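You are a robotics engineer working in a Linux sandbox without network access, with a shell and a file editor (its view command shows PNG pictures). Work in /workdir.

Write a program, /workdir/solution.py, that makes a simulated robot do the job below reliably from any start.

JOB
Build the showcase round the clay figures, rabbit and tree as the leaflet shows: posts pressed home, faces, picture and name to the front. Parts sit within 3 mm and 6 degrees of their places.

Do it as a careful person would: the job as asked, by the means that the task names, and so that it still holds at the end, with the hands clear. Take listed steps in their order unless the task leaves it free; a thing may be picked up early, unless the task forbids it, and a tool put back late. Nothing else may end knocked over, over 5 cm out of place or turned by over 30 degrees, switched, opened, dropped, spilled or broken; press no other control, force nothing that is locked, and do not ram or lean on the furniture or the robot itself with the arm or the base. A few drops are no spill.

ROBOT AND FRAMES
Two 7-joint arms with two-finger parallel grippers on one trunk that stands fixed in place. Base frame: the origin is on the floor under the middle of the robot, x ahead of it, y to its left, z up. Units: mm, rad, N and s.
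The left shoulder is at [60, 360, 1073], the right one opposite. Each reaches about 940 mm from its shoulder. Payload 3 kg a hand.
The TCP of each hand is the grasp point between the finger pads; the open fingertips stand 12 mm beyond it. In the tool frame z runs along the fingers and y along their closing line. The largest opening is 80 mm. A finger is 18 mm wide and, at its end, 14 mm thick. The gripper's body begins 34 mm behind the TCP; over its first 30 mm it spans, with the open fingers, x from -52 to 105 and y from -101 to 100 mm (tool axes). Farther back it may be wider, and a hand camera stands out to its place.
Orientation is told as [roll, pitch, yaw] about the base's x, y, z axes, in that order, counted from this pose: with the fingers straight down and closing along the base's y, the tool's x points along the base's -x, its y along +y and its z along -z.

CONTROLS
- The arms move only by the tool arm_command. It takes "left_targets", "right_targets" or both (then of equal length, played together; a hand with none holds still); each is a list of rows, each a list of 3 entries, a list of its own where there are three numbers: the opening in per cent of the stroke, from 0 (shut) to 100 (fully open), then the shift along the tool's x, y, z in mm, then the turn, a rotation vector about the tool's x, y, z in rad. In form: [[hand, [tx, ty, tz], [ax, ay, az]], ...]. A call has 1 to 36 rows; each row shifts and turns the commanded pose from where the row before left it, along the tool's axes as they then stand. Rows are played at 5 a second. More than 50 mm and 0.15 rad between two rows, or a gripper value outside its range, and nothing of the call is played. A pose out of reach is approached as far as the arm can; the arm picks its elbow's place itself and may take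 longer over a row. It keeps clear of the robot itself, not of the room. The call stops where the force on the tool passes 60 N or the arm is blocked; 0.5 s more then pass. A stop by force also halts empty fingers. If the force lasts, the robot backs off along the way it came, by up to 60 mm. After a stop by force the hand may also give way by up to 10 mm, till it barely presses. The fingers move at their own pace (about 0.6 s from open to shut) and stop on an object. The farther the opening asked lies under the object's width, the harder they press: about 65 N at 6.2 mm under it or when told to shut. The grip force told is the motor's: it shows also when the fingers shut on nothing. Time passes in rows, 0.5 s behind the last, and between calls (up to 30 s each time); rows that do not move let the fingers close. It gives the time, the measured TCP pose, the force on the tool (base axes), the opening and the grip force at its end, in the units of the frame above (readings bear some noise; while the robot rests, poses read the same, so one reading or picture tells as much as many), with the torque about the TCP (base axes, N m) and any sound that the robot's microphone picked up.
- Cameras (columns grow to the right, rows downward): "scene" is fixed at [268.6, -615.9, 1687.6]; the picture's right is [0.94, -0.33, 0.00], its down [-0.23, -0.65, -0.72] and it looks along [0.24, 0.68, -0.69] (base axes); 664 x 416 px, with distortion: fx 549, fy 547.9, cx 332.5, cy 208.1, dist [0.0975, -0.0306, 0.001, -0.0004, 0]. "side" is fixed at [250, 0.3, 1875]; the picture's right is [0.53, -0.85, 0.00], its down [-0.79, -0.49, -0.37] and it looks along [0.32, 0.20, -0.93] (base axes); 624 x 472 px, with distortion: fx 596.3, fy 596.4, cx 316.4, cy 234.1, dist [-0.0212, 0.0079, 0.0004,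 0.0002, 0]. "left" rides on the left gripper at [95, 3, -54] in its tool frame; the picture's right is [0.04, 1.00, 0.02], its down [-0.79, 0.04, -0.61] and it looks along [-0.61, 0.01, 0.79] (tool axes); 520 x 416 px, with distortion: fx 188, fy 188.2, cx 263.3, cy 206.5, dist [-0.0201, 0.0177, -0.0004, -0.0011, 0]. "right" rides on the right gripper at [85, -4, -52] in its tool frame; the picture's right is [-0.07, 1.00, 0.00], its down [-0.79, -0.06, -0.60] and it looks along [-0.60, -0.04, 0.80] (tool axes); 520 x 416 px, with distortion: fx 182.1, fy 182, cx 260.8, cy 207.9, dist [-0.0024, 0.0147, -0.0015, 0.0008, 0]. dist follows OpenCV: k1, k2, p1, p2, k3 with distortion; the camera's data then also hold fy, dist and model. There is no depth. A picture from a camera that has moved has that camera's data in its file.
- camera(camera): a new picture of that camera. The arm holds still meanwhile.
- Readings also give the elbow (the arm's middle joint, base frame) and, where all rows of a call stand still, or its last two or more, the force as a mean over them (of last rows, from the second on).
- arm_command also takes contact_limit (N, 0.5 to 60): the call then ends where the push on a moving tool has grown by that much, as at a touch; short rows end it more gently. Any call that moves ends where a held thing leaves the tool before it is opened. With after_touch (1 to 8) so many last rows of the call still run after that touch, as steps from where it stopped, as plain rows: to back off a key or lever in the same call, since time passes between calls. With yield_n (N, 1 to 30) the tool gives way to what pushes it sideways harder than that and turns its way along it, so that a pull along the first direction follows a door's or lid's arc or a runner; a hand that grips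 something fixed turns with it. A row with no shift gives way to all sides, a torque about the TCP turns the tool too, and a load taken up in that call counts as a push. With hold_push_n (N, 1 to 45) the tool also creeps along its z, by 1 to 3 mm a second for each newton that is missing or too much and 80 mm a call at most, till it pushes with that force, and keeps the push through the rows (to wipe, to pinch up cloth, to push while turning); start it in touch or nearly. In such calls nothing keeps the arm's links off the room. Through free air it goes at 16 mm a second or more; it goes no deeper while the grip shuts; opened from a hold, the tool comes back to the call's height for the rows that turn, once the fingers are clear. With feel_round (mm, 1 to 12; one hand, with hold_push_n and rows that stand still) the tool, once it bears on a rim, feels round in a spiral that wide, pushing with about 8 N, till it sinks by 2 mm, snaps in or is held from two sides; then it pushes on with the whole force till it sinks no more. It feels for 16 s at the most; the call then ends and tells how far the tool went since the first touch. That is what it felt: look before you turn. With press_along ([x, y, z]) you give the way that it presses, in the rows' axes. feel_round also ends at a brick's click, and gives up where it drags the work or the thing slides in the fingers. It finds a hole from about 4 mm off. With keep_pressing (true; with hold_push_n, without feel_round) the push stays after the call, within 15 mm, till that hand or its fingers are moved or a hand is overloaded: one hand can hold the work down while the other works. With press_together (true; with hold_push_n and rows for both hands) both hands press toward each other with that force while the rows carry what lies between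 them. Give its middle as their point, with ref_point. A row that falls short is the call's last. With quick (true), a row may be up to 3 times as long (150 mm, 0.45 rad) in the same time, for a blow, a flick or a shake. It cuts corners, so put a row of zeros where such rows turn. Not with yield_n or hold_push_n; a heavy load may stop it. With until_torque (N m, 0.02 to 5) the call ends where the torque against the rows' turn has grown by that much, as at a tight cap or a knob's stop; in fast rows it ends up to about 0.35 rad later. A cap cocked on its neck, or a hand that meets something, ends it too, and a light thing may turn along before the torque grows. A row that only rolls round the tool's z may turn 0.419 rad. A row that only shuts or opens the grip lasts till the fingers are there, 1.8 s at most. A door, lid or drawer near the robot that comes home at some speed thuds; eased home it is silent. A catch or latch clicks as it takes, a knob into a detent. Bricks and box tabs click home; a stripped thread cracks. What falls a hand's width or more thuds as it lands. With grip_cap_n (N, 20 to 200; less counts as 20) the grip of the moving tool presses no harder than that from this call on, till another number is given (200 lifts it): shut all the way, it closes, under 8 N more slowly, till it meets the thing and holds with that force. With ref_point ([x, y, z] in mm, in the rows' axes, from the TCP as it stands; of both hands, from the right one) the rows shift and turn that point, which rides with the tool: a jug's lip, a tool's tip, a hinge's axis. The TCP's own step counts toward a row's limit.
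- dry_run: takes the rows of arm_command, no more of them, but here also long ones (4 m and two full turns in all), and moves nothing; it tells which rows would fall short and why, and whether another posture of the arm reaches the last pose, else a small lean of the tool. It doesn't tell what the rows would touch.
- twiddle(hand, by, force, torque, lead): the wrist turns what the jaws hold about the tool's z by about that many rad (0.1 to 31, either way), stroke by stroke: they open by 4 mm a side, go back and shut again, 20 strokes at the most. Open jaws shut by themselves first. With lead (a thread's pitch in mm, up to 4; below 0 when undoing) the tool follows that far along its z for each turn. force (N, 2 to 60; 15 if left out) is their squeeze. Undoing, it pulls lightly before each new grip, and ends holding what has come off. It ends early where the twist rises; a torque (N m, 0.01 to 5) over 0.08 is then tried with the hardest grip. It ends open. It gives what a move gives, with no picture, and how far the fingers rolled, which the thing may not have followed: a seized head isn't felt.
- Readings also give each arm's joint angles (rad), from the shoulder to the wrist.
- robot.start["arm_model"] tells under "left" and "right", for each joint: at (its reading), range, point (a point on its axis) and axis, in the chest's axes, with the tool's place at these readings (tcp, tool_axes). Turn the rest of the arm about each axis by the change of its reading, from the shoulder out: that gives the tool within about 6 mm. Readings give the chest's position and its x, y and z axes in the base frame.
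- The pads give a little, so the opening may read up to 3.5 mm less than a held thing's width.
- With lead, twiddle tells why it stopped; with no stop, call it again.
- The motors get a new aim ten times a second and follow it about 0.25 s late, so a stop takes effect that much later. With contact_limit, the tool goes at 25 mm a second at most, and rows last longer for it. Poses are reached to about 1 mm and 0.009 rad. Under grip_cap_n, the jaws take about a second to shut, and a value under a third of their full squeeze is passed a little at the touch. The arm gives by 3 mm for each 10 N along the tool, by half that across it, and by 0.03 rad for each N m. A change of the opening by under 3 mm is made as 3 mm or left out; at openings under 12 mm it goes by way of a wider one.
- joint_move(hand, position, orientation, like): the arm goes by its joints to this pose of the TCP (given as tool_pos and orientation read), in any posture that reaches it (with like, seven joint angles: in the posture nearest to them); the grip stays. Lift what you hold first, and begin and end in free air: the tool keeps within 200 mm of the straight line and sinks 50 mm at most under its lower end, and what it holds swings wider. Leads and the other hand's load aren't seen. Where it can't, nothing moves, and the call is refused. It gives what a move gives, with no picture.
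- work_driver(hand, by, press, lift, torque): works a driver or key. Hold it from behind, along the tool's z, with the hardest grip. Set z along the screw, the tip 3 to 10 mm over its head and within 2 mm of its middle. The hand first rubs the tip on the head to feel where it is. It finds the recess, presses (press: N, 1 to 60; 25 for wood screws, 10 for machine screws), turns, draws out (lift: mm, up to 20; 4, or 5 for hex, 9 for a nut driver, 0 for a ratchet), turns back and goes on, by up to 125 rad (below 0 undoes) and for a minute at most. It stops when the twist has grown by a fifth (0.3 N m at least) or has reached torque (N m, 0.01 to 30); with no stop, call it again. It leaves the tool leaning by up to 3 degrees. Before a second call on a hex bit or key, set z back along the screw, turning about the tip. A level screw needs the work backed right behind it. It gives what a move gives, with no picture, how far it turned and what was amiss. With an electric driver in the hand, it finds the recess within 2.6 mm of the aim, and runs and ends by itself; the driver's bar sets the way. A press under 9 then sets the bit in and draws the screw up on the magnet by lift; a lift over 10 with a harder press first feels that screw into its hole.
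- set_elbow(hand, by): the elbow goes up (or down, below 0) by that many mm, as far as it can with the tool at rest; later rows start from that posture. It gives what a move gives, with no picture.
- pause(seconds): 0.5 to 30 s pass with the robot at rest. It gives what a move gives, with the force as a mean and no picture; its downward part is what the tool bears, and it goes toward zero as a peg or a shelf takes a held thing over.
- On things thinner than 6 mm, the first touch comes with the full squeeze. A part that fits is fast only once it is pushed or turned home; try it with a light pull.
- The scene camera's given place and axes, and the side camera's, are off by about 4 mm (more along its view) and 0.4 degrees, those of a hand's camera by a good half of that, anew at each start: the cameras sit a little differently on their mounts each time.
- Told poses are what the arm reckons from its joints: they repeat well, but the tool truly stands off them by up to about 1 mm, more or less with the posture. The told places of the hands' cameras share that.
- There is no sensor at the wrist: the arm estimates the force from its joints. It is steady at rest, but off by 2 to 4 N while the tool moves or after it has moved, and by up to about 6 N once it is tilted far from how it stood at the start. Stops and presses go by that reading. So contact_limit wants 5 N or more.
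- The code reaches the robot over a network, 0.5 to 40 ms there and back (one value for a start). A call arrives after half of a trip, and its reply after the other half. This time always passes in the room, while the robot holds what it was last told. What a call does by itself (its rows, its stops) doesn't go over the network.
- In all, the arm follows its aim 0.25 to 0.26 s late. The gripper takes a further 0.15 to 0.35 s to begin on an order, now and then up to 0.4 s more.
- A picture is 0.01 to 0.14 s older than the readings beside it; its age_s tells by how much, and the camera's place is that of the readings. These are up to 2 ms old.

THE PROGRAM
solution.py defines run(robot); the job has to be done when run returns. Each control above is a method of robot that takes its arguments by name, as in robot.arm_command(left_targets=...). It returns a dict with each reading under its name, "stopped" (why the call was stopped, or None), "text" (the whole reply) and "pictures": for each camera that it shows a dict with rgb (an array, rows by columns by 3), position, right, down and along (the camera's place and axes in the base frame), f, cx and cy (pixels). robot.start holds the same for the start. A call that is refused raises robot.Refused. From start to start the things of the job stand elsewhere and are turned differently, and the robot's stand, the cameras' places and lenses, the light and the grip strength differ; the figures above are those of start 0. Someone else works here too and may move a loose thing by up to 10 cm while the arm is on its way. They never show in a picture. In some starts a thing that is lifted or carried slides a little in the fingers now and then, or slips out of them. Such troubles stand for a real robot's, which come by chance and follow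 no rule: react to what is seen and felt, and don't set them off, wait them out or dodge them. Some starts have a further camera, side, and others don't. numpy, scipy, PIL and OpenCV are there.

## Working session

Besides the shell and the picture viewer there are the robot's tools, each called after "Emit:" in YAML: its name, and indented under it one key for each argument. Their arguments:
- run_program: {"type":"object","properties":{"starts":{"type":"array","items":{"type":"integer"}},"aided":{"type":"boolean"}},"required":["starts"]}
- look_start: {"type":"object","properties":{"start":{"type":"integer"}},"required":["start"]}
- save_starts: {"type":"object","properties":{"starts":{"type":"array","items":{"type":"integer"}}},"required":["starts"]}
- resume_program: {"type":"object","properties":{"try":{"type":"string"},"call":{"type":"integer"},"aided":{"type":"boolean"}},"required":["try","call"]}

Start 0 reads:
time: 0.0
left_tool_pos: [451.9, 394.2, 995.4]
left_orientation: [-0.002, 0.002, 0.002]
left_contact_force: [0.0, 0.0, 0.0]
left_torque: [0.0, 0.0, 0.0]
left_opening: 80.1
left_grip_force: 0.1
left_joint angles: [-0.131, -0.363, 0.044, 2.665, 0.023, 0.841, -0.101]
left_elbow: [25.9, 351.9, 1398.1]
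right_tool_pos: [429.0, -559.8, 1005.4]
right_orientation: [0.0, 0.0, 0.0]
right_contact_force: [0.0, 0.0, 0.0]
right_torque: [0.0, 0.0, 0.0]
right_opening: 80.1
right_grip_force: 0.0
right_joint angles: [-0.445, -0.297, -0.051, 2.576, -0.019, 0.862, -0.482]
right_elbow: [45.8, -358.1, 1399.0]
chest position: [0.0, 0.1, 1073.1]
chest axes: [[1.0, -0.0004, 0.0], [0.0004, 1.0, 0.0], [0.0, 0.0, 1.0]]
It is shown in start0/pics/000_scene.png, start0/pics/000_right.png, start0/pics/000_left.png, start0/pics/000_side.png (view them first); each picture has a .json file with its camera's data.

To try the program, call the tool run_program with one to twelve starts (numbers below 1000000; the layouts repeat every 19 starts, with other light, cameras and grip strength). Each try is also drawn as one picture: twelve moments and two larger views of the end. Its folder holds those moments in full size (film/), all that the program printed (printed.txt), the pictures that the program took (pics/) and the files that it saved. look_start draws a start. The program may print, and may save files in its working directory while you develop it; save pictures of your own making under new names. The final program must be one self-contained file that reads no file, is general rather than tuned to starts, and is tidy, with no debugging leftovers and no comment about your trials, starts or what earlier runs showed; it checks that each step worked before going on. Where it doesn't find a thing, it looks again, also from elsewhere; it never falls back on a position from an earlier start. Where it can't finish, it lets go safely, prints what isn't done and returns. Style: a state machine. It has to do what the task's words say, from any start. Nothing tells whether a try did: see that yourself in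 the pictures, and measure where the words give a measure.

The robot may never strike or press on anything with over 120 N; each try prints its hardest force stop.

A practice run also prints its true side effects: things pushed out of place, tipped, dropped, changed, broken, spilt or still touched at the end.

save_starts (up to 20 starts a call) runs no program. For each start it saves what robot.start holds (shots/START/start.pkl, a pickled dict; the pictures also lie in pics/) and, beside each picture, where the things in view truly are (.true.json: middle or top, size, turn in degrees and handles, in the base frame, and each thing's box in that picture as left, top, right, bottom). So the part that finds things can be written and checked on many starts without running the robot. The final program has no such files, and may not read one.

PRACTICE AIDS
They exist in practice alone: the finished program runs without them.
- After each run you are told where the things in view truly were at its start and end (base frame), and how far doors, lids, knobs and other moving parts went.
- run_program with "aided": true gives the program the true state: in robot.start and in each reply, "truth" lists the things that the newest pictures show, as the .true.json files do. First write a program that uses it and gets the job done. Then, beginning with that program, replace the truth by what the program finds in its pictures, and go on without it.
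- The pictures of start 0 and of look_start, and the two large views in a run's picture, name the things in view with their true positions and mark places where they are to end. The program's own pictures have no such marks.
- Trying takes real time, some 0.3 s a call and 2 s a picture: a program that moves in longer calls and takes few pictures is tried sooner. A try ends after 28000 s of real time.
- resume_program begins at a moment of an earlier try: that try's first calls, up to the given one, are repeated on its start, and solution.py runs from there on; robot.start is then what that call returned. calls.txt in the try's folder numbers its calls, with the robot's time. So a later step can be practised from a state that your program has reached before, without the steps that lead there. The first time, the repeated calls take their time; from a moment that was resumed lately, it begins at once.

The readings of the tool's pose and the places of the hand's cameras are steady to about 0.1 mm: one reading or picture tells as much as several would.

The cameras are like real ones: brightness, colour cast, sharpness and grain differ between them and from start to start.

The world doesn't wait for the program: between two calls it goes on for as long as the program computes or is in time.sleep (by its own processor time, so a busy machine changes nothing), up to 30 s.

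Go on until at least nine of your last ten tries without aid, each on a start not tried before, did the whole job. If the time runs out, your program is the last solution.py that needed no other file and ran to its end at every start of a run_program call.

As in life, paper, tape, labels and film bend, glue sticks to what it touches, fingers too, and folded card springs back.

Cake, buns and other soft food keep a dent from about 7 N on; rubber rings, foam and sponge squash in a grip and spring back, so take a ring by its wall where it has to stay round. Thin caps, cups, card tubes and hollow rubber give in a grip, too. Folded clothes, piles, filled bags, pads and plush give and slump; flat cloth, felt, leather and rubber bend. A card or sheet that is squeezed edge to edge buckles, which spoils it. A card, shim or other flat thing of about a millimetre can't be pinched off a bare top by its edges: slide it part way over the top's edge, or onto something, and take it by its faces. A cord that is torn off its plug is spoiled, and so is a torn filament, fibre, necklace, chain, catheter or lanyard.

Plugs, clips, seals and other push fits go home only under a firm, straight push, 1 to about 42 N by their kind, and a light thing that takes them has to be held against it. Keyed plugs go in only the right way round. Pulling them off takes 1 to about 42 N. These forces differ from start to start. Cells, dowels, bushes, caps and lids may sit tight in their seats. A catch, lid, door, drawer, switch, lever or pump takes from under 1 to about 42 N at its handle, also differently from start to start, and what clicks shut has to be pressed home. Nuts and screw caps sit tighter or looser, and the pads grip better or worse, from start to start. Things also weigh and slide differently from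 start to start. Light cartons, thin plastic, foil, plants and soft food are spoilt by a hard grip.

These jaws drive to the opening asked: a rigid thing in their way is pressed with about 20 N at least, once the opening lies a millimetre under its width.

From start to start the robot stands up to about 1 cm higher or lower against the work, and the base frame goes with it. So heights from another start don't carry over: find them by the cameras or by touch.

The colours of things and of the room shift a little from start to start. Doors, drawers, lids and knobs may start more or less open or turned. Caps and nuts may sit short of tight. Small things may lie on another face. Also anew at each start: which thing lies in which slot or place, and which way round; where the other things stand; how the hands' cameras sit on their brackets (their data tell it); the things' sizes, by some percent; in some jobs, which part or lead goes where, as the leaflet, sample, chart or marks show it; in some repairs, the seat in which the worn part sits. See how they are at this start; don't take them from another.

```bash
cd /workdir; ls -laR . | head -50; cat start0/pics/*.json; nproc; python3 -c "import cv2, scipy, numpy; print(cv2.__version__, scipy.__version__, numpy.__version__)"
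```

```text
.:
total 16
drwxr-xr-x  4 agent agent 4096 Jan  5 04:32 .
drwxr-xr-x 22 root  root  4096 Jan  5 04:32 ..
drwxr-xr-x  2 agent agent 4096 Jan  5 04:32 pics
drwxr-xr-x  3 agent agent 4096 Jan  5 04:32 start0

./pics:
total 8
drwxr-xr-x 2 agent agent 4096 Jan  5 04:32 .
drwxr-xr-x 4 agent agent 4096 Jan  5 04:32 ..

./start0:
total 12
drwxr-xr-x 3 agent agent 4096 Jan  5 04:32 .
drwxr-xr-x 4 agent agent 4096 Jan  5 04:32 ..
drwxr-xr-x 2 agent agent 4096 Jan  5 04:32 pics

./start0/pics:
total 1424
drwxr-xr-x 2 agent agent   4096 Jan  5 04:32 .
drwxr-xr-x 3 agent agent   4096 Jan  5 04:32 ..
-rw-r--r-- 1 agent agent    276 Jan  1  1970 000_left.json
-rw-r--r-- 1 agent agent 304907 Jan  1  1970 000_left.png
-rw-r--r-- 1 agent agent    276 Jan  1  1970 000_right.json
-rw-r--r-- 1 agent agent 262642 Jan  1  1970 000_right.png
-rw-r--r-- 1 agent agent    274 Jan  1  1970 000_scene.json
-rw-r--r-- 1 agent agent 385342 Jan  1  1970 000_scene.png
-rw-r--r-- 1 agent agent    272 Jan  1  1970 000_side.json
-rw-r--r-- 1 agent agent 468263 Jan  1  1970 000_side.png
{"position": [356.0, 397.3, 1050.1], "right": [-0.0374, 0.9991, -0.0216], "down": [0.7906, 0.0427, 0.611], "along": [0.6113, 0.0058, -0.7913], "f": 188.0, "cx": 263.3, "cy": 206.5, "fy": 188.2, "dist": [-0.0201, 0.0177, -0.0004, -0.0011, 0], "model": "radial", "age_s": 0.105}{"position": [344.1, -563.5, 1056.8], "right": [0.0697, 0.9976, 0.0037], "down": [0.795, -0.0577, 0.6038], "along": [0.6025, -0.0391, -0.7971], "f": 182.1, "cx": 260.8, "cy": 207.9, "fy": 182.0, "dist": [-0.0024, 0.0147, -0.0015, 0.0008, 0], "model": "radial", "age_s": 0.097}{"position": [268.6, -615.9, 1687.6], "right": [0.9425, -0.3342, 0.0], "down": [-0.232, -0.6541, -0.7199], "along": [0.2406, 0.6785, -0.6941], "f": 549.0, "cx": 332.5, "cy":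 208.1, "fy": 547.9, "dist": [0.0975, -0.0306, 0.001, -0.0004, 0], "model": "radial", "age_s": 0.113}{"position": [250.0, 0.3, 1875.0], "right": [0.5261, -0.8504, 0.0], "down": [-0.7898, -0.4886, -0.3709], "along": [0.3154, 0.1951, -0.9287], "f": 596.3, "cx": 316.4, "cy": 234.1, "fy": 596.4, "dist": [-0.0212, 0.0079, 0.0004, 0.0002, 0], "model": "radial", "age_s": 0.094}2
4.12.0 1.16.1 2.3.5
```

View /workdir/start0/pics/000_scene.png

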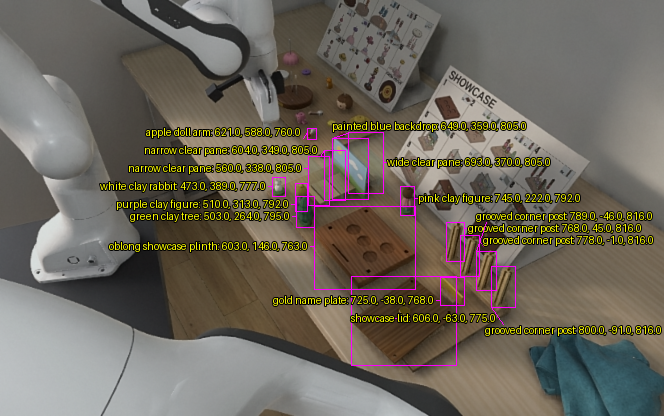

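View /workdir/start0/pics/000_side.png

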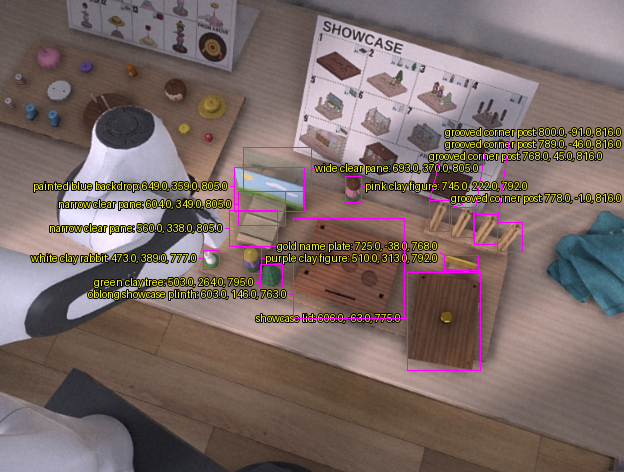

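View /workdir/start0/pics/000_left.png

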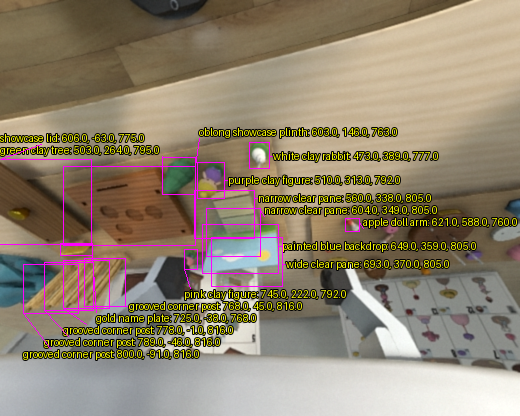

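View /workdir/start0/pics/000_right.png

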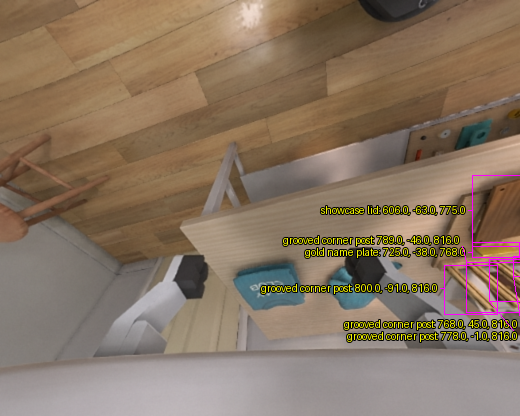

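Emit:
save_starts:
  starts: [0,1,2,3,4,5,6,7,8,9,10,11,12,13,14,15,16,17,18]

```text
shots/0: start.pkl, pics/000_scene.true.json, pics/000_right.true.json, pics/000_left.true.json, pics/000_side.true.json
shots/1: start.pkl, pics/000_scene.true.json, pics/000_right.true.json, pics/000_left.true.json, pics/000_side.true.json
shots/2: start.pkl, pics/000_scene.true.json, pics/000_right.true.json, pics/000_left.true.json, pics/000_side.true.json
shots/3: start.pkl, pics/000_scene.true.json, pics/000_right.true.json, pics/000_left.true.json, pics/000_side.true.json
shots/4: start.pkl, pics/000_scene.true.json, pics/000_right.true.json, pics/000_left.true.json, pics/000_side.true.json
shots/5: start.pkl, pics/000_scene.true.json, pics/000_right.true.json, pics/000_left.true.json, pics/000_side.true.json
shots/6: start.pkl, pics/000_scene.true.json, pics/000_right.true.json, pics/000_left.true.json, pics/000_side.true.json
shots/7: start.pkl, pics/000_scene.true.json, pics/000_right.true.json, pics/000_left.true.json, pics/000_side.true.json
shots/8: start.pkl, pics/000_scene.true.json, pics/000_right.true.json, pics/000_left.true.json, pics/000_side.true.json
shots/9: start.pkl, pics/000_scene.true.json, pics/000_right.true.json, pics/000_left.true.json, pics/000_side.true.json
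shots/10: start.pkl, pics/000_scene.true.json, pics/000_right.true.json, pics/000_left.true.json, pics/000_side.true.json
shots/11: start.pkl, pics/000_scene.true.json, pics/000_right.true.json, pics/000_left.true.json, pics/000_side.true.json
shots/12: start.pkl, pics/000_scene.true.json, pics/000_right.true.json, pics/000_left.true.json, pics/000_side.true.json
shots/13: start.pkl, pics/000_scene.true.json, pics/000_right.true.json, pics/000_left.true.json, pics/000_side.true.json
shots/14: start.pkl, pics/000_scene.true.json, pics/000_right.true.json, pics/000_left.true.json, pics/000_side.true.json
shots/15: start.pkl, pics/000_scene.true.json, pics/000_right.true.json, pics/000_left.true.json, pics/000_side.true.json
shots/16: start.pkl, pics/000_scene.true.json, pics/000_right.true.json, pics/000_left.true.json, pics/000_side.true.json
shots/17: start.pkl, pics/000_scene.true.json, pics/000_right.true.json, pics/000_left.true.json, pics/000_side.true.json
shots/18: start.pkl, pics/000_scene.true.json, pics/000_right.true.json, pics/000_left.true.json, pics/000_side.true.json
```

```bash
cd /workdir; ls -la shots/0 shots/0/pics; cat shots/0/pics/000_scene.true.json; echo; python3 -c "
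import pickle
d=pickle.load(open('shots/0/start.pkl','rb'))
for k,v in d.items():
    if k=='pictures':
        for c,p in v.items(): print(c,{a:(b if a!='rgb' else b.shape) for a,b in p.items()})
    else: print(k,repr(v))
"
```

```text
shots/0:
total 2960
drwxr-xr-x  3 agent agent    4096 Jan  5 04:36 .
drwxr-xr-x 21 agent agent    4096 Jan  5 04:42 ..
drwxr-xr-x  2 agent agent    4096 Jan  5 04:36 pics
-rw-r--r--  1 agent agent 3015644 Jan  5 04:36 start.pkl

shots/0/pics:
total 1400
drwxr-xr-x 2 agent agent   4096 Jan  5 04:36 .
drwxr-xr-x 3 agent agent   4096 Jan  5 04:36 ..
-rw-r--r-- 1 agent agent    276 Jan  1  1970 000_left.json
-rw-r--r-- 1 agent agent 283713 Jan  1  1970 000_left.png
-rw-r--r-- 1 agent agent   2836 Jan  1  1970 000_left.true.json
-rw-r--r-- 1 agent agent    276 Jan  1  1970 000_right.json
-rw-r--r-- 1 agent agent 262694 Jan  1  1970 000_right.png
-rw-r--r-- 1 agent agent   2557 Jan  1  1970 000_right.true.json
-rw-r--r-- 1 agent agent    274 Jan  1  1970 000_scene.json
-rw-r--r-- 1 agent agent 369595 Jan  1  1970 000_scene.png
-rw-r--r-- 1 agent agent   2847 Jan  1  1970 000_scene.true.json
-rw-r--r-- 1 agent agent    272 Jan  1  1970 000_side.json
-rw-r--r-- 1 agent agent 464307 Jan  1  1970 000_side.png
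-rw-r--r-- 1 agent agent   2818 Jan  1  1970 000_side.true.json
{"time_s": 0.0, "things": [{"name": "pink clay figure", "centre": [745.0, 222.0, 792.0], "size": [30.0, 30.0, 80.0], "yaw": 80.0, "tilt": 0, "foot_top_z": [752.0, 833.0], "box": [400, 186, 414, 215]}, {"name": "purple clay figure", "centre": [510.0, 313.0, 792.0], "size": [30.0, 30.0, 80.0], "yaw": -126.0, "tilt": 0, "foot_top_z": [752.0, 833.0], "box": [295, 183, 307, 211]}, {"name": "green clay tree", "centre": [503.0, 264.0, 795.0], "size": [40.0, 40.0, 85.0], "yaw": 67.0, "tilt": 0, "foot_top_z": [752.0, 837.0], "box": [296, 196, 314, 227]}, {"name": "white clay rabbit", "centre": [473.0, 389.0, 777.0], "size": [30.0, 30.0, 50.0], "yaw": 163.0, "tilt": 0, "foot_top_z": [752.0, 803.0], "box": [272, 177, 285, 196]}, {"name": "painted blue backdrop", "centre": [649.0, 359.0, 805.0], "size": [142.0, 3.0, 99.0], "yaw": -77.0, "tilt": 3, "foot_top_z": [755.0, 854.0], "box": [332, 138, 368, 199]}, {"name": "wide clear pane", "centre": [693.0, 370.0, 805.0], "size": [142.0, 3.0, 99.0], "yaw": -77.0, "tilt": 3, "foot_top_z": [755.0, 854.0], "box": [348, 132, 383, 193]}, {"name": "narrow clear pane", "centre": [604.0, 349.0, 805.0], "size": [91.0, 3.0, 99.0], "yaw": -77.0, "tilt": 3, "foot_top_z": [755.0, 854.0], "box": [324, 150, 345, 200]}, {"name": "narrow clear pane", "centre": [560.0, 338.0, 805.0], "size": [91.0, 3.0, 99.0], "yaw": -77.0, "tilt": 3, "foot_top_z": [755.0, 854.0], "box": [308, 156, 329, 205]}, {"name": "showcase lid", "centre": [606.0, -63.0, 775.0], "size": [172.0, 121.0, 25.0], "yaw": -159.0, "tilt": 0, "foot_top_z": [762.0, 788.0], "box": [351, 276, 456, 365]}, {"name": "gold name plate", "centre": [725.0, -38.0, 768.0], "size": [61.0, 4.0, 26.0], "yaw": 103.0, "tilt": 0, "foot_top_z": [755.0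, 781.0], "box": [440, 277, 464, 305]}, {"name": "grooved corner post", "centre": [768.0, 45.0, 816.0], "size": [16.0, 16.0, 119.0], "yaw": 6.0, "tilt": 0, "foot_top_z": [756.0, 876.0], "box": [446, 222, 464, 261]}, {"name": "grooved corner post", "centre": [778.0, -1.0, 816.0], "size": [16.0, 16.0, 119.0], "yaw": -82.0, "tilt": 0, "foot_top_z": [756.0, 876.0], "box": [460, 235, 479, 276]}, {"name": "grooved corner post", "centre": [789.0, -46.0, 816.0], "size": [16.0, 16.0, 119.0], "yaw": 103.0, "tilt": 0, "foot_top_z": [756.0, 876.0], "box": [476, 251, 496, 290]}, {"name": "grooved corner post", "centre": [800.0, -91.0, 816.0], "size": [16.0, 16.0, 119.0], "yaw": 103.0, "tilt": 0, "foot_top_z": [756.0, 876.0], "box": [491, 266, 515, 307]}, {"name": "apple doll arm", "centre": [621.0, 588.0, 760.0], "size": [30.0, 38.0, 18.0], "yaw": -77.0, "tilt": 0, "foot_top_z": [751.0, 770.0], "box": [307, 128, 316, 139]}, {"name": "oblong showcase plinth", "centre": [603.0, 146.0, 763.0], "size": [182.0, 152.0, 22.0], "yaw": -77.0, "tilt": 0, "foot_top_z": [752.0, 774.0], "box": [314, 206, 415, 289]}]}
stopped None
text 'time: 0.0\nleft_tool_pos: [451.9, 394.2, 995.4]\nleft_orientation: [-0.002, 0.002, 0.002]\nleft_contact_force: [0.0, 0.0, 0.0]\nleft_torque: [0.0, 0.0, 0.0]\nleft_opening: 80.1\nleft_grip_force: 0.1\nleft_joint angles: [-0.131, -0.363, 0.044, 2.665, 0.023, 0.841, -0.101]\nleft_elbow: [25.9, 351.9, 1398.1]\nright_tool_pos: [429.0, -559.8, 1005.4]\nright_orientation: [0.0, 0.0, 0.0]\nright_contact_force: [0.0, 0.0, 0.0]\nright_torque: [0.0, 0.0, 0.0]\nright_opening: 80.1\nright_grip_force: 0.0\nright_joint angles: [-0.445, -0.297, -0.051, 2.576, -0.019, 0.862, -0.482]\nright_elbow: [45.8, -358.1, 1399.0]\nchest position: [0.0, 0.1, 1073.1]\nchest axes: [[1.0, -0.0004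, 0.0], [0.0004, 1.0, 0.0], [0.0, 0.0, 1.0]]'
time 0.0
left_tool_pos [451.9, 394.2, 995.4]
left_orientation [-0.002, 0.002, 0.002]
left_contact_force [0.0, 0.0, 0.0]
left_torque [0.0, 0.0, 0.0]
left_opening 80.1
left_grip_force 0.1
left_joint angles [-0.131, -0.363, 0.044, 2.665, 0.023, 0.841, -0.101]
left_elbow [25.9, 351.9, 1398.1]
right_tool_pos [429.0, -559.8, 1005.4]
right_orientation [0.0, 0.0, 0.0]
right_contact_force [0.0, 0.0, 0.0]
right_torque [0.0, 0.0, 0.0]
right_opening 80.1
right_grip_force 0.0
right_joint angles [-0.445, -0.297, -0.051, 2.576, -0.019, 0.862, -0.482]
right_elbow [45.8, -358.1, 1399.0]
chest position [0.0, 0.1, 1073.1]
chest axes [[1.0, -0.0004, 0.0], [0.0004, 1.0, 0.0], [0.0, 0.0, 1.0]]
scene {'position': array([ 268.6, -615.9, 1687.6]), 'right': array([ 0.9425, -0.3342,  0.    ]), 'down': array([-0.232 , -0.6541, -0.7199]), 'along': array([ 0.2406,  0.6785, -0.6941]), 'f': 549.0, 'cx': 332.5, 'cy': 208.1, 'fy': 547.9, 'dist': array([ 0.0975, -0.0306,  0.001 , -0.0004,  0.    ]), 'model': 'radial', 'age_s': 0.113, 'rgb': (416, 664, 3)}
right {'position': array([ 344.1, -563.5, 1056.8]), 'right': array([0.0697, 0.9976, 0.0037]), 'down': array([ 0.795 , -0.0577,  0.6038]), 'along': array([ 0.6025, -0.0391, -0.7971]), 'f': 182.1, 'cx': 260.8, 'cy': 207.9, 'fy': 182.0, 'dist': array([-0.0024,  0.0147, -0.0015,  0.0008,  0.    ]), 'model': 'radial', 'age_s': 0.097, 'rgb': (416, 520, 3)}
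left {'position': array([ 356. ,  397.3, 1050.1]), 'right': array([-0.0374,  0.9991, -0.0216]), 'down': array([0.7906, 0.0427, 0.611 ]), 'along': array([ 0.6113,  0.0058, -0.7913]), 'f': 188.0, 'cx': 263.3, 'cy': 206.5, 'fy': 188.2, 'dist': array([-0.0201,  0.0177, -0.0004, -0.0011,  0.    ]), 'model': 'radial', 'age_s': 0.105, 'rgb': (416, 520, 3)}
side {'position': array([2.500e+02, 3.000e-01, 1.875e+03]), 'right': array([ 0.5261, -0.8504,  0.    ]), 'down': array([-0.7898, -0.4886, -0.3709]), 'along': array([ 0.3154,  0.1951, -0.9287]), 'f': 596.3, 'cx': 316.4, 'cy': 234.1, 'fy': 596.4, 'dist': array([-0.0212,  0.0079,  0.0004,  0.0002,  0.    ]), 'model': 'radial', 'age_s': 0.094, 'rgb': (472, 624, 3)}
arm_model {'left': {'at': [-0.1309, -0.36338, 0.04433, 2.66582, 0.02217, 0.84073, -0.10175], 'range': [[-2.86234, 2.86234], [-1.72788, 1.72788], [-2.86234, 2.86234], [0.10472, 3.03687], [-2.86234, 2.86234], [-0.57596, 3.12414], [-3.64774, 2.07694]], 'point': [[60.0, 360.0, 0.0], [60.0, 360.0, 0.0], [-51.4, 345.3, 295.4], [25.5, 351.8, 324.7], [364.7, 385.3, 129.4], [364.7, 385.3, 129.4], [452.0, 394.3, 22.3]], 'axis': [[0.0, 0.0, -1.0], [-0.1306, 0.9914, 0.0], [0.3524, 0.0464, -0.9347], [-0.0893, 0.9959, 0.0158], [-0.74, -0.077, 0.6682], [-0.1041, 0.9946, -0.0007], [0.0015, 0.0009, 1.0]], 'slides': [False, False, False, False, False, False, False], 'tcp': [451.9, 394.2, -77.7], 'tool_axes': [[-1.0, -0.0025, 0.0015], [-0.0025, 1.0, -0.0009], [-0.0015, -0.0009, -1.0]]}, 'right': {'at': [-0.44488, -0.29723, -0.05114, 2.57576, -0.01955, 0.86289, -0.48101], 'range': [[-2.86234, 2.86234], [-1.72788, 1.72788], [-2.86234, 2.86234], [0.10472, 3.03687], [-2.86234, 2.86234], [-0.57596, 3.12414], [-3.64774, 2.07694]], 'point': [[60.0, -360.0, 0.0], [60.0, -360.0, 0.0], [-23.5, -320.2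, 302.1], [45.7, -357.9, 326.3], [351.2, -519.1, 139.2], [351.2, -519.1, 139.2], [429.2, -559.8, 32.2]], 'axis': [[0.0, 0.0, 1.0], [0.4304, 0.9027, 0.0], [-0.2644, 0.1261, 0.9561], [0.4739, 0.8804, 0.015], [0.6735, -0.3515, -0.6503], [0.4628, 0.8865, 0.0002], [0.0001, 0.0001, -1.0]], 'slides': [False, False, False, False, False, False, False], 'tcp': [429.2, -559.8, -67.8], 'tool_axes': [[-1.0, 0.0, -0.0001], [0.0, 1.0, 0.0001], [0.0001, 0.0001, -1.0]]}}
```

```bash
cd /workdir; cat > summ.py <<'E'
import json,pickle,sys,glob
for s in map(int,sys.argv[1:]):
    d=pickle.load(open(f'shots/{s}/start.pkl','rb'))
    print('==',s,list(d['pictures']),d['left_tool_pos'],d['right_tool_pos'],d['chest position'], d['pictures']['scene']['position'])
    T={}
    for f in glob.glob(f'shots/{s}/pics/*.true.json'):
        for t in json.load(open(f))['things']:
            T[(t['name'],tuple(t['centre']))]=t
    for k in sorted(T):
        t=T[k]; print('  ',t['name'],t['centre'],t['size'],t['yaw'],t['tilt'],t['foot_top_z'], {a:b for a,b in t.items() if a not in('name','centre','size','yaw','tilt','foot_top_z','box')} or '')
E
python3 summ.py 1 2 3 4 5 6
```

```text
== 1 ['scene', 'right', 'left', 'side'] [510.0, 339.2, 1040.1] [561.8, -173.2, 1090.6] [0.1, -0.0, 1072.9] [ 994.6  265.2 1539.4]
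   apple doll arm [685.0, 475.0, 770.0] [33.0, 41.0, 20.0] -95.0 0 [760.0, 780.0] 
   gold name plate [597.0, -142.0, 777.0] [61.0, 4.0, 27.0] 85.0 0 [764.0, 790.0] 
   green clay tree [474.0, 207.0, 804.0] [41.0, 41.0, 86.0] 118.0 0 [761.0, 847.0] 
   grooved corner post [653.0, -217.0, 825.0] [16.0, 16.0, 121.0] 0.0 0 [765.0, 886.0] 
   grooved corner post [657.0, -170.0, 825.0] [16.0, 16.0, 121.0] 173.0 0 [765.0, 886.0] 
   grooved corner post [661.0, -123.0, 825.0] [16.0, 16.0, 121.0] 85.0 0 [765.0, 886.0] 
   grooved corner post [665.0, -76.0, 825.0] [16.0, 16.0, 121.0] -100.0 0 [765.0, 886.0] 
   narrow clear pane [557.0, 272.0, 814.0] [92.0, 3.0, 100.0] -95.0 3 [764.0, 864.0] 
   narrow clear pane [603.0, 269.0, 814.0] [92.0, 3.0, 100.0] -95.0 3 [764.0, 864.0] 
   painted blue backdrop [695.0, 261.0, 814.0] [143.0, 3.0, 100.0] -95.0 3 [764.0, 864.0] 
   pink clay figure [496.0, 311.0, 801.0] [31.0, 31.0, 81.0] -147.0 0 [761.0, 842.0] 
   purple clay figure [507.0, 270.0, 801.0] [31.0, 31.0, 81.0] 77.0 0 [761.0, 842.0] 
   red hat flower [758.0, 418.0, 766.0] [19.0, 19.0, 12.0] -95.0 0 [760.0, 772.0] 
   showcase lid [467.0, -132.0, 784.0] [174.0, 123.0, 26.0] 54.0 0 [771.0, 796.0] 
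   white clay rabbit [689.0, 122.0, 786.0] [31.0, 31.0, 51.0] -72.0 0 [761.0, 812.0] 
   wide clear pane [649.0, 265.0, 814.0] [143.0, 3.0, 100.0] -95.0 3 [764.0, 864.0] 
== 2 ['scene', 'right', 'left', 'side'] [484.0, 170.4, 1022.6] [611.8, -305.6, 1109.5] [0.0, -0.1, 1073.2] [ -64.9 -886.6 1549.3]
   gold name plate [638.0, -289.0, 779.0] [62.0, 4.0, 27.0] 78.0 0 [765.0, 792.0] 
   green clay tree [570.0, 86.0, 805.0] [41.0, 41.0, 86.0] -29.0 0 [762.0, 849.0] 
   grooved corner post [684.0, -371.0, 827.0] [16.0, 16.0, 121.0] 78.0 0 [766.0, 888.0] 
   grooved corner post [694.0, -324.0, 827.0] [16.0, 16.0, 121.0] -94.0 0 [766.0, 888.0] 
   grooved corner post [704.0, -278.0, 827.0] [16.0, 16.0, 121.0] 85.0 0 [766.0, 888.0] 
   grooved corner post [713.0, -232.0, 827.0] [16.0, 16.0, 121.0] 79.0 0 [766.0, 888.0] 
   narrow clear pane [650.0, 128.0, 816.0] [93.0, 3.0, 101.0] -102.0 3 [765.0, 866.0] 
   narrow clear pane [696.0, 119.0, 816.0] [93.0, 3.0, 101.0] -102.0 3 [765.0, 866.0] 
   oblong showcase plinth [606.0, -67.0, 774.0] [185.0, 154.0, 23.0] -102.0 0 [762.0, 785.0] 
   painted blue backdrop [741.0, 109.0, 816.0] [144.0, 3.0, 101.0] -102.0 3 [765.0, 866.0] 
   pink clay figure [626.0, 174.0, 803.0] [31.0, 31.0, 82.0] -98.0 0 [762.0, 844.0] 
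   purple clay figure [736.0, -48.0, 803.0] [31.0, 31.0, 82.0] -7.0 0 [762.0, 844.0] 
   showcase lid [511.0, -272.0, 785.0] [175.0, 123.0, 26.0] 98.0 0 [773.0, 798.0] 
   showcase work board [636.0, -79.0, 764.0] [596.0, 257.0, 29.0] -102.0 0 [750.0, 779.0] 
   white clay rabbit [578.0, 140.0, 788.0] [31.0, 31.0, 51.0] -27.0 0 [762.0, 814.0] 
   wide clear pane [786.0, 100.0, 816.0] [144.0, 3.0, 101.0] -102.0 3 [765.0, 866.0] 
== 3 ['scene', 'right', 'left', 'side'] [367.2, 364.6, 1027.8] [614.8, -35.3, 1056.4] [0.0, -0.1, 1073.0] [ 640.8  668.1 1555.2]
   gold name plate [749.0, -39.0, 766.0] [60.0, 4.0, 26.0] 102.0 0 [753.0, 779.0] 
   green clay tree [545.0, 270.0, 792.0] [40.0, 40.0, 84.0] 140.0 0 [750.0, 834.0] 
   grooved corner post [794.0, 42.0, 813.0] [16.0, 16.0, 118.0] -166.0 0 [754.0, 872.0] 
   grooved corner post [803.0, -3.0, 813.0] [16.0, 16.0, 118.0] 102.0 0 [754.0, 872.0] 
   grooved corner post [812.0, -48.0, 813.0] [16.0, 16.0, 118.0] 107.0 0 [754.0, 872.0] 
   grooved corner post [822.0, -93.0, 813.0] [16.0, 16.0, 118.0] 102.0 0 [754.0, 872.0] 
   narrow clear pane [597.0, 338.0, 802.0] [90.0, 3.0, 98.0] -78.0 3 [753.0, 851.0] 
   narrow clear pane [641.0, 348.0, 802.0] [90.0, 3.0, 98.0] -78.0 3 [753.0, 851.0] 
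   oblong showcase plinth [634.0, 147.0, 761.0] [180.0, 150.0, 22.0] -78.0 0 [750.0, 772.0] 
   painted blue backdrop [729.0, 366.0, 802.0] [140.0, 3.0, 98.0] -78.0 3 [753.0, 851.0] 
   pink clay figure [518.0, 336.0, 789.0] [30.0, 30.0, 80.0] 72.0 0 [750.0, 829.0] 
   purple clay figure [724.0, 248.0, 789.0] [30.0, 30.0, 80.0] 88.0 0 [750.0, 829.0] 
   showcase lid [629.0, -76.0, 772.0] [170.0, 120.0, 25.0] -55.0 0 [760.0, 785.0] 
   showcase work board [664.0, 148.0, 752.0] [580.0, 250.0, 28.0] -78.0 0 [738.0, 766.0] 
   white clay rabbit [502.0, 392.0, 775.0] [30.0, 30.0, 50.0] 125.0 0 [750.0, 799.0] 
   wide clear pane [685.0, 357.0, 802.0] [140.0, 3.0, 98.0] -78.0 3 [753.0, 851.0] 
== 4 ['scene', 'right', 'left', 'side'] [543.5, 381.6, 1021.5] [604.5, -118.5, 1057.7] [0.0, -0.2, 1073.2] [ 935.5 -436.1 1483.3]
   apple doll arm [797.0, 550.0, 764.0] [31.0, 38.0, 19.0] -88.0 0 [754.0, 773.0] 
   gold name plate [769.0, -67.0, 769.0] [56.0, 4.0, 24.0] 92.0 0 [757.0, 781.0] 
   green clay tree [617.0, 249.0, 794.0] [37.0, 37.0, 79.0] 174.0 0 [754.0, 833.0] 
   grooved corner post [824.0, 0.0, 813.0] [15.0, 15.0, 110.0] 92.0 0 [758.0, 868.0] 
   grooved corner post [825.0, -43.0, 813.0] [15.0, 15.0, 110.0] 92.0 0 [758.0, 868.0] 
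   grooved corner post [826.0, -86.0, 813.0] [15.0, 15.0, 110.0] -91.0 0 [758.0, 868.0] 
   grooved corner post [827.0, -129.0, 813.0] [15.0, 15.0, 110.0] 92.0 0 [758.0, 868.0] 
   narrow clear pane [691.0, 305.0, 803.0] [84.0, 3.0, 92.0] -88.0 3 [757.0, 849.0] 
   narrow clear pane [733.0, 306.0, 803.0] [84.0, 3.0, 92.0] -88.0 3 [757.0, 849.0] 
   oblong showcase plinth [694.0, 123.0, 765.0] [168.0, 140.0, 21.0] -88.0 0 [754.0, 775.0] 
   painted blue backdrop [775.0, 308.0, 803.0] [131.0, 3.0, 92.0] -88.0 3 [757.0, 849.0] 
   pink clay figure [831.0, 207.0, 792.0] [28.0, 28.0, 74.0] 39.0 0 [754.0, 829.0] 
   purple clay figure [651.0, 342.0, 792.0] [28.0, 28.0, 74.0] -155.0 0 [754.0, 829.0] 
   showcase lid [655.0, -87.0, 775.0] [159.0, 112.0, 23.0] -66.0 0 [764.0, 787.0] 
   white clay rabbit [622.0, 294.0, 778.0] [28.0, 28.0, 47.0] 76.0 0 [754.0, 801.0] 
   wide clear pane [817.0, 309.0, 803.0] [131.0, 3.0, 92.0] -88.0 3 [757.0, 849.0] 
== 5 ['scene', 'right', 'left', 'side'] [536.7, 195.4, 1074.4] [492.6, -242.3, 1069.5] [-0.1, 0.2, 1072.9] [ 835.8 -913.2 1741.6]
   gold name plate [690.0, -302.0, 762.0] [61.0, 4.0, 27.0] 86.0 0 [749.0, 775.0] 
   green clay tree [584.0, 51.0, 789.0] [41.0, 41.0, 86.0] 36.0 0 [746.0, 832.0] 
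   grooved corner post [747.0, -376.0, 810.0] [16.0, 16.0, 121.0] 86.0 0 [750.0, 871.0] 
   grooved corner post [750.0, -329.0, 810.0] [16.0, 16.0, 121.0] 175.0 0 [750.0, 871.0] 
   grooved corner post [753.0, -282.0, 810.0] [16.0, 16.0, 121.0] 87.0 0 [750.0, 871.0] 
   grooved corner post [756.0, -235.0, 810.0] [16.0, 16.0, 121.0] 86.0 0 [750.0, 871.0] 
   narrow clear pane [643.0, 111.0, 799.0] [92.0, 3.0, 100.0] -94.0 3 [749.0, 849.0] 
   narrow clear pane [689.0, 108.0, 799.0] [92.0, 3.0, 100.0] -94.0 3 [749.0, 849.0] 
   oblong showcase plinth [627.0, -88.0, 757.0] [184.0, 153.0, 23.0] -94.0 0 [746.0, 768.0] 
   painted blue backdrop [781.0, 102.0, 799.0] [143.0, 3.0, 100.0] -94.0 3 [749.0, 849.0] 
   pink clay figure [567.0, 128.0, 786.0] [31.0, 31.0, 81.0] 98.0 0 [746.0, 827.0] 
   purple clay figure [578.0, 179.0, 786.0] [31.0, 31.0, 81.0] 62.0 0 [746.0, 827.0] 
   showcase lid [566.0, -312.0, 769.0] [174.0, 123.0, 26.0] 72.0 0 [756.0, 782.0] 
   showcase work board [657.0, -95.0, 748.0] [593.0, 256.0, 29.0] -94.0 0 [733.0, 762.0] 
   white clay rabbit [769.0, -45.0, 771.0] [31.0, 31.0, 51.0] 179.0 0 [746.0, 797.0] 
   wide clear pane [735.0, 105.0, 799.0] [143.0, 3.0, 100.0] -94.0 3 [749.0, 849.0] 
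== 6 ['scene', 'right', 'left', 'side'] [536.1, 237.0, 1063.5] [560.5, -260.4, 1097.2] [0.0, -0.2, 1073.0] [ 920.9  595.6 1377.5]
   apple doll arm [803.0, 388.0, 764.0] [32.0, 40.0, 20.0] -91.0 0 [754.0, 774.0] 
   gold name plate [749.0, -234.0, 771.0] [61.0, 4.0, 26.0] 89.0 0 [757.0, 784.0] 
   green clay tree [620.0, 105.0, 797.0] [41.0, 41.0, 85.0] 169.0 0 [754.0, 840.0] 
   grooved corner post [809.0, -304.0, 818.0] [16.0, 16.0, 120.0] 89.0 0 [758.0, 878.0] 
   grooved corner post [810.0, -258.0, 818.0] [16.0, 16.0, 120.0] 89.0 0 [758.0, 878.0] 
   grooved corner post [811.0, -211.0, 818.0] [16.0, 16.0, 120.0] 5.0 0 [758.0, 878.0] 
   grooved corner post [812.0, -164.0, 818.0] [16.0, 16.0, 120.0] 89.0 0 [758.0, 878.0] 
   narrow clear pane [686.0, 175.0, 807.0] [92.0, 3.0, 100.0] -91.0 3 [757.0, 857.0] 
   narrow clear pane [732.0, 174.0, 807.0] [92.0, 3.0, 100.0] -91.0 3 [757.0, 857.0] 
   oblong showcase plinth [678.0, -23.0, 766.0] [183.0, 153.0, 22.0] -91.0 0 [754.0, 777.0] 
   painted blue backdrop [823.0, 171.0, 807.0] [142.0, 3.0, 100.0] -91.0 3 [757.0, 857.0] 
   pink clay figure [607.0, 228.0, 795.0] [31.0, 31.0, 81.0] 159.0 0 [754.0, 835.0] 
   purple clay figure [632.0, 160.0, 795.0] [31.0, 31.0, 81.0] 11.0 0 [754.0, 835.0] 
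   showcase lid [638.0, -245.0, 777.0] [173.0, 122.0, 25.0] -113.0 0 [765.0, 790.0] 
   white clay rabbit [835.0, 67.0, 780.0] [31.0, 31.0, 51.0] 36.0 0 [754.0, 805.0] 
   wide clear pane [777.0, 172.0, 807.0] [142.0, 3.0, 100.0] -91.0 3 [757.0, 857.0] 
```

```bash
cd /workdir; mkdir -p v; python3 -c "
from PIL import Image
W=Image.new('RGB',(624*3,472*3))
for i in range(9):
    im=Image.open(f'shots/{i}/pics/000_side.png'); W.paste(im,(624*(i%3),472*(i//3)))
W.save('v/a.png')
im=Image.open('shots/0/pics/000_side.png').crop((190,0,550,380)); im.resize((360*4,380*4),Image.LANCZOS).save('v/b.png')
"
```

```text
(no output)
```

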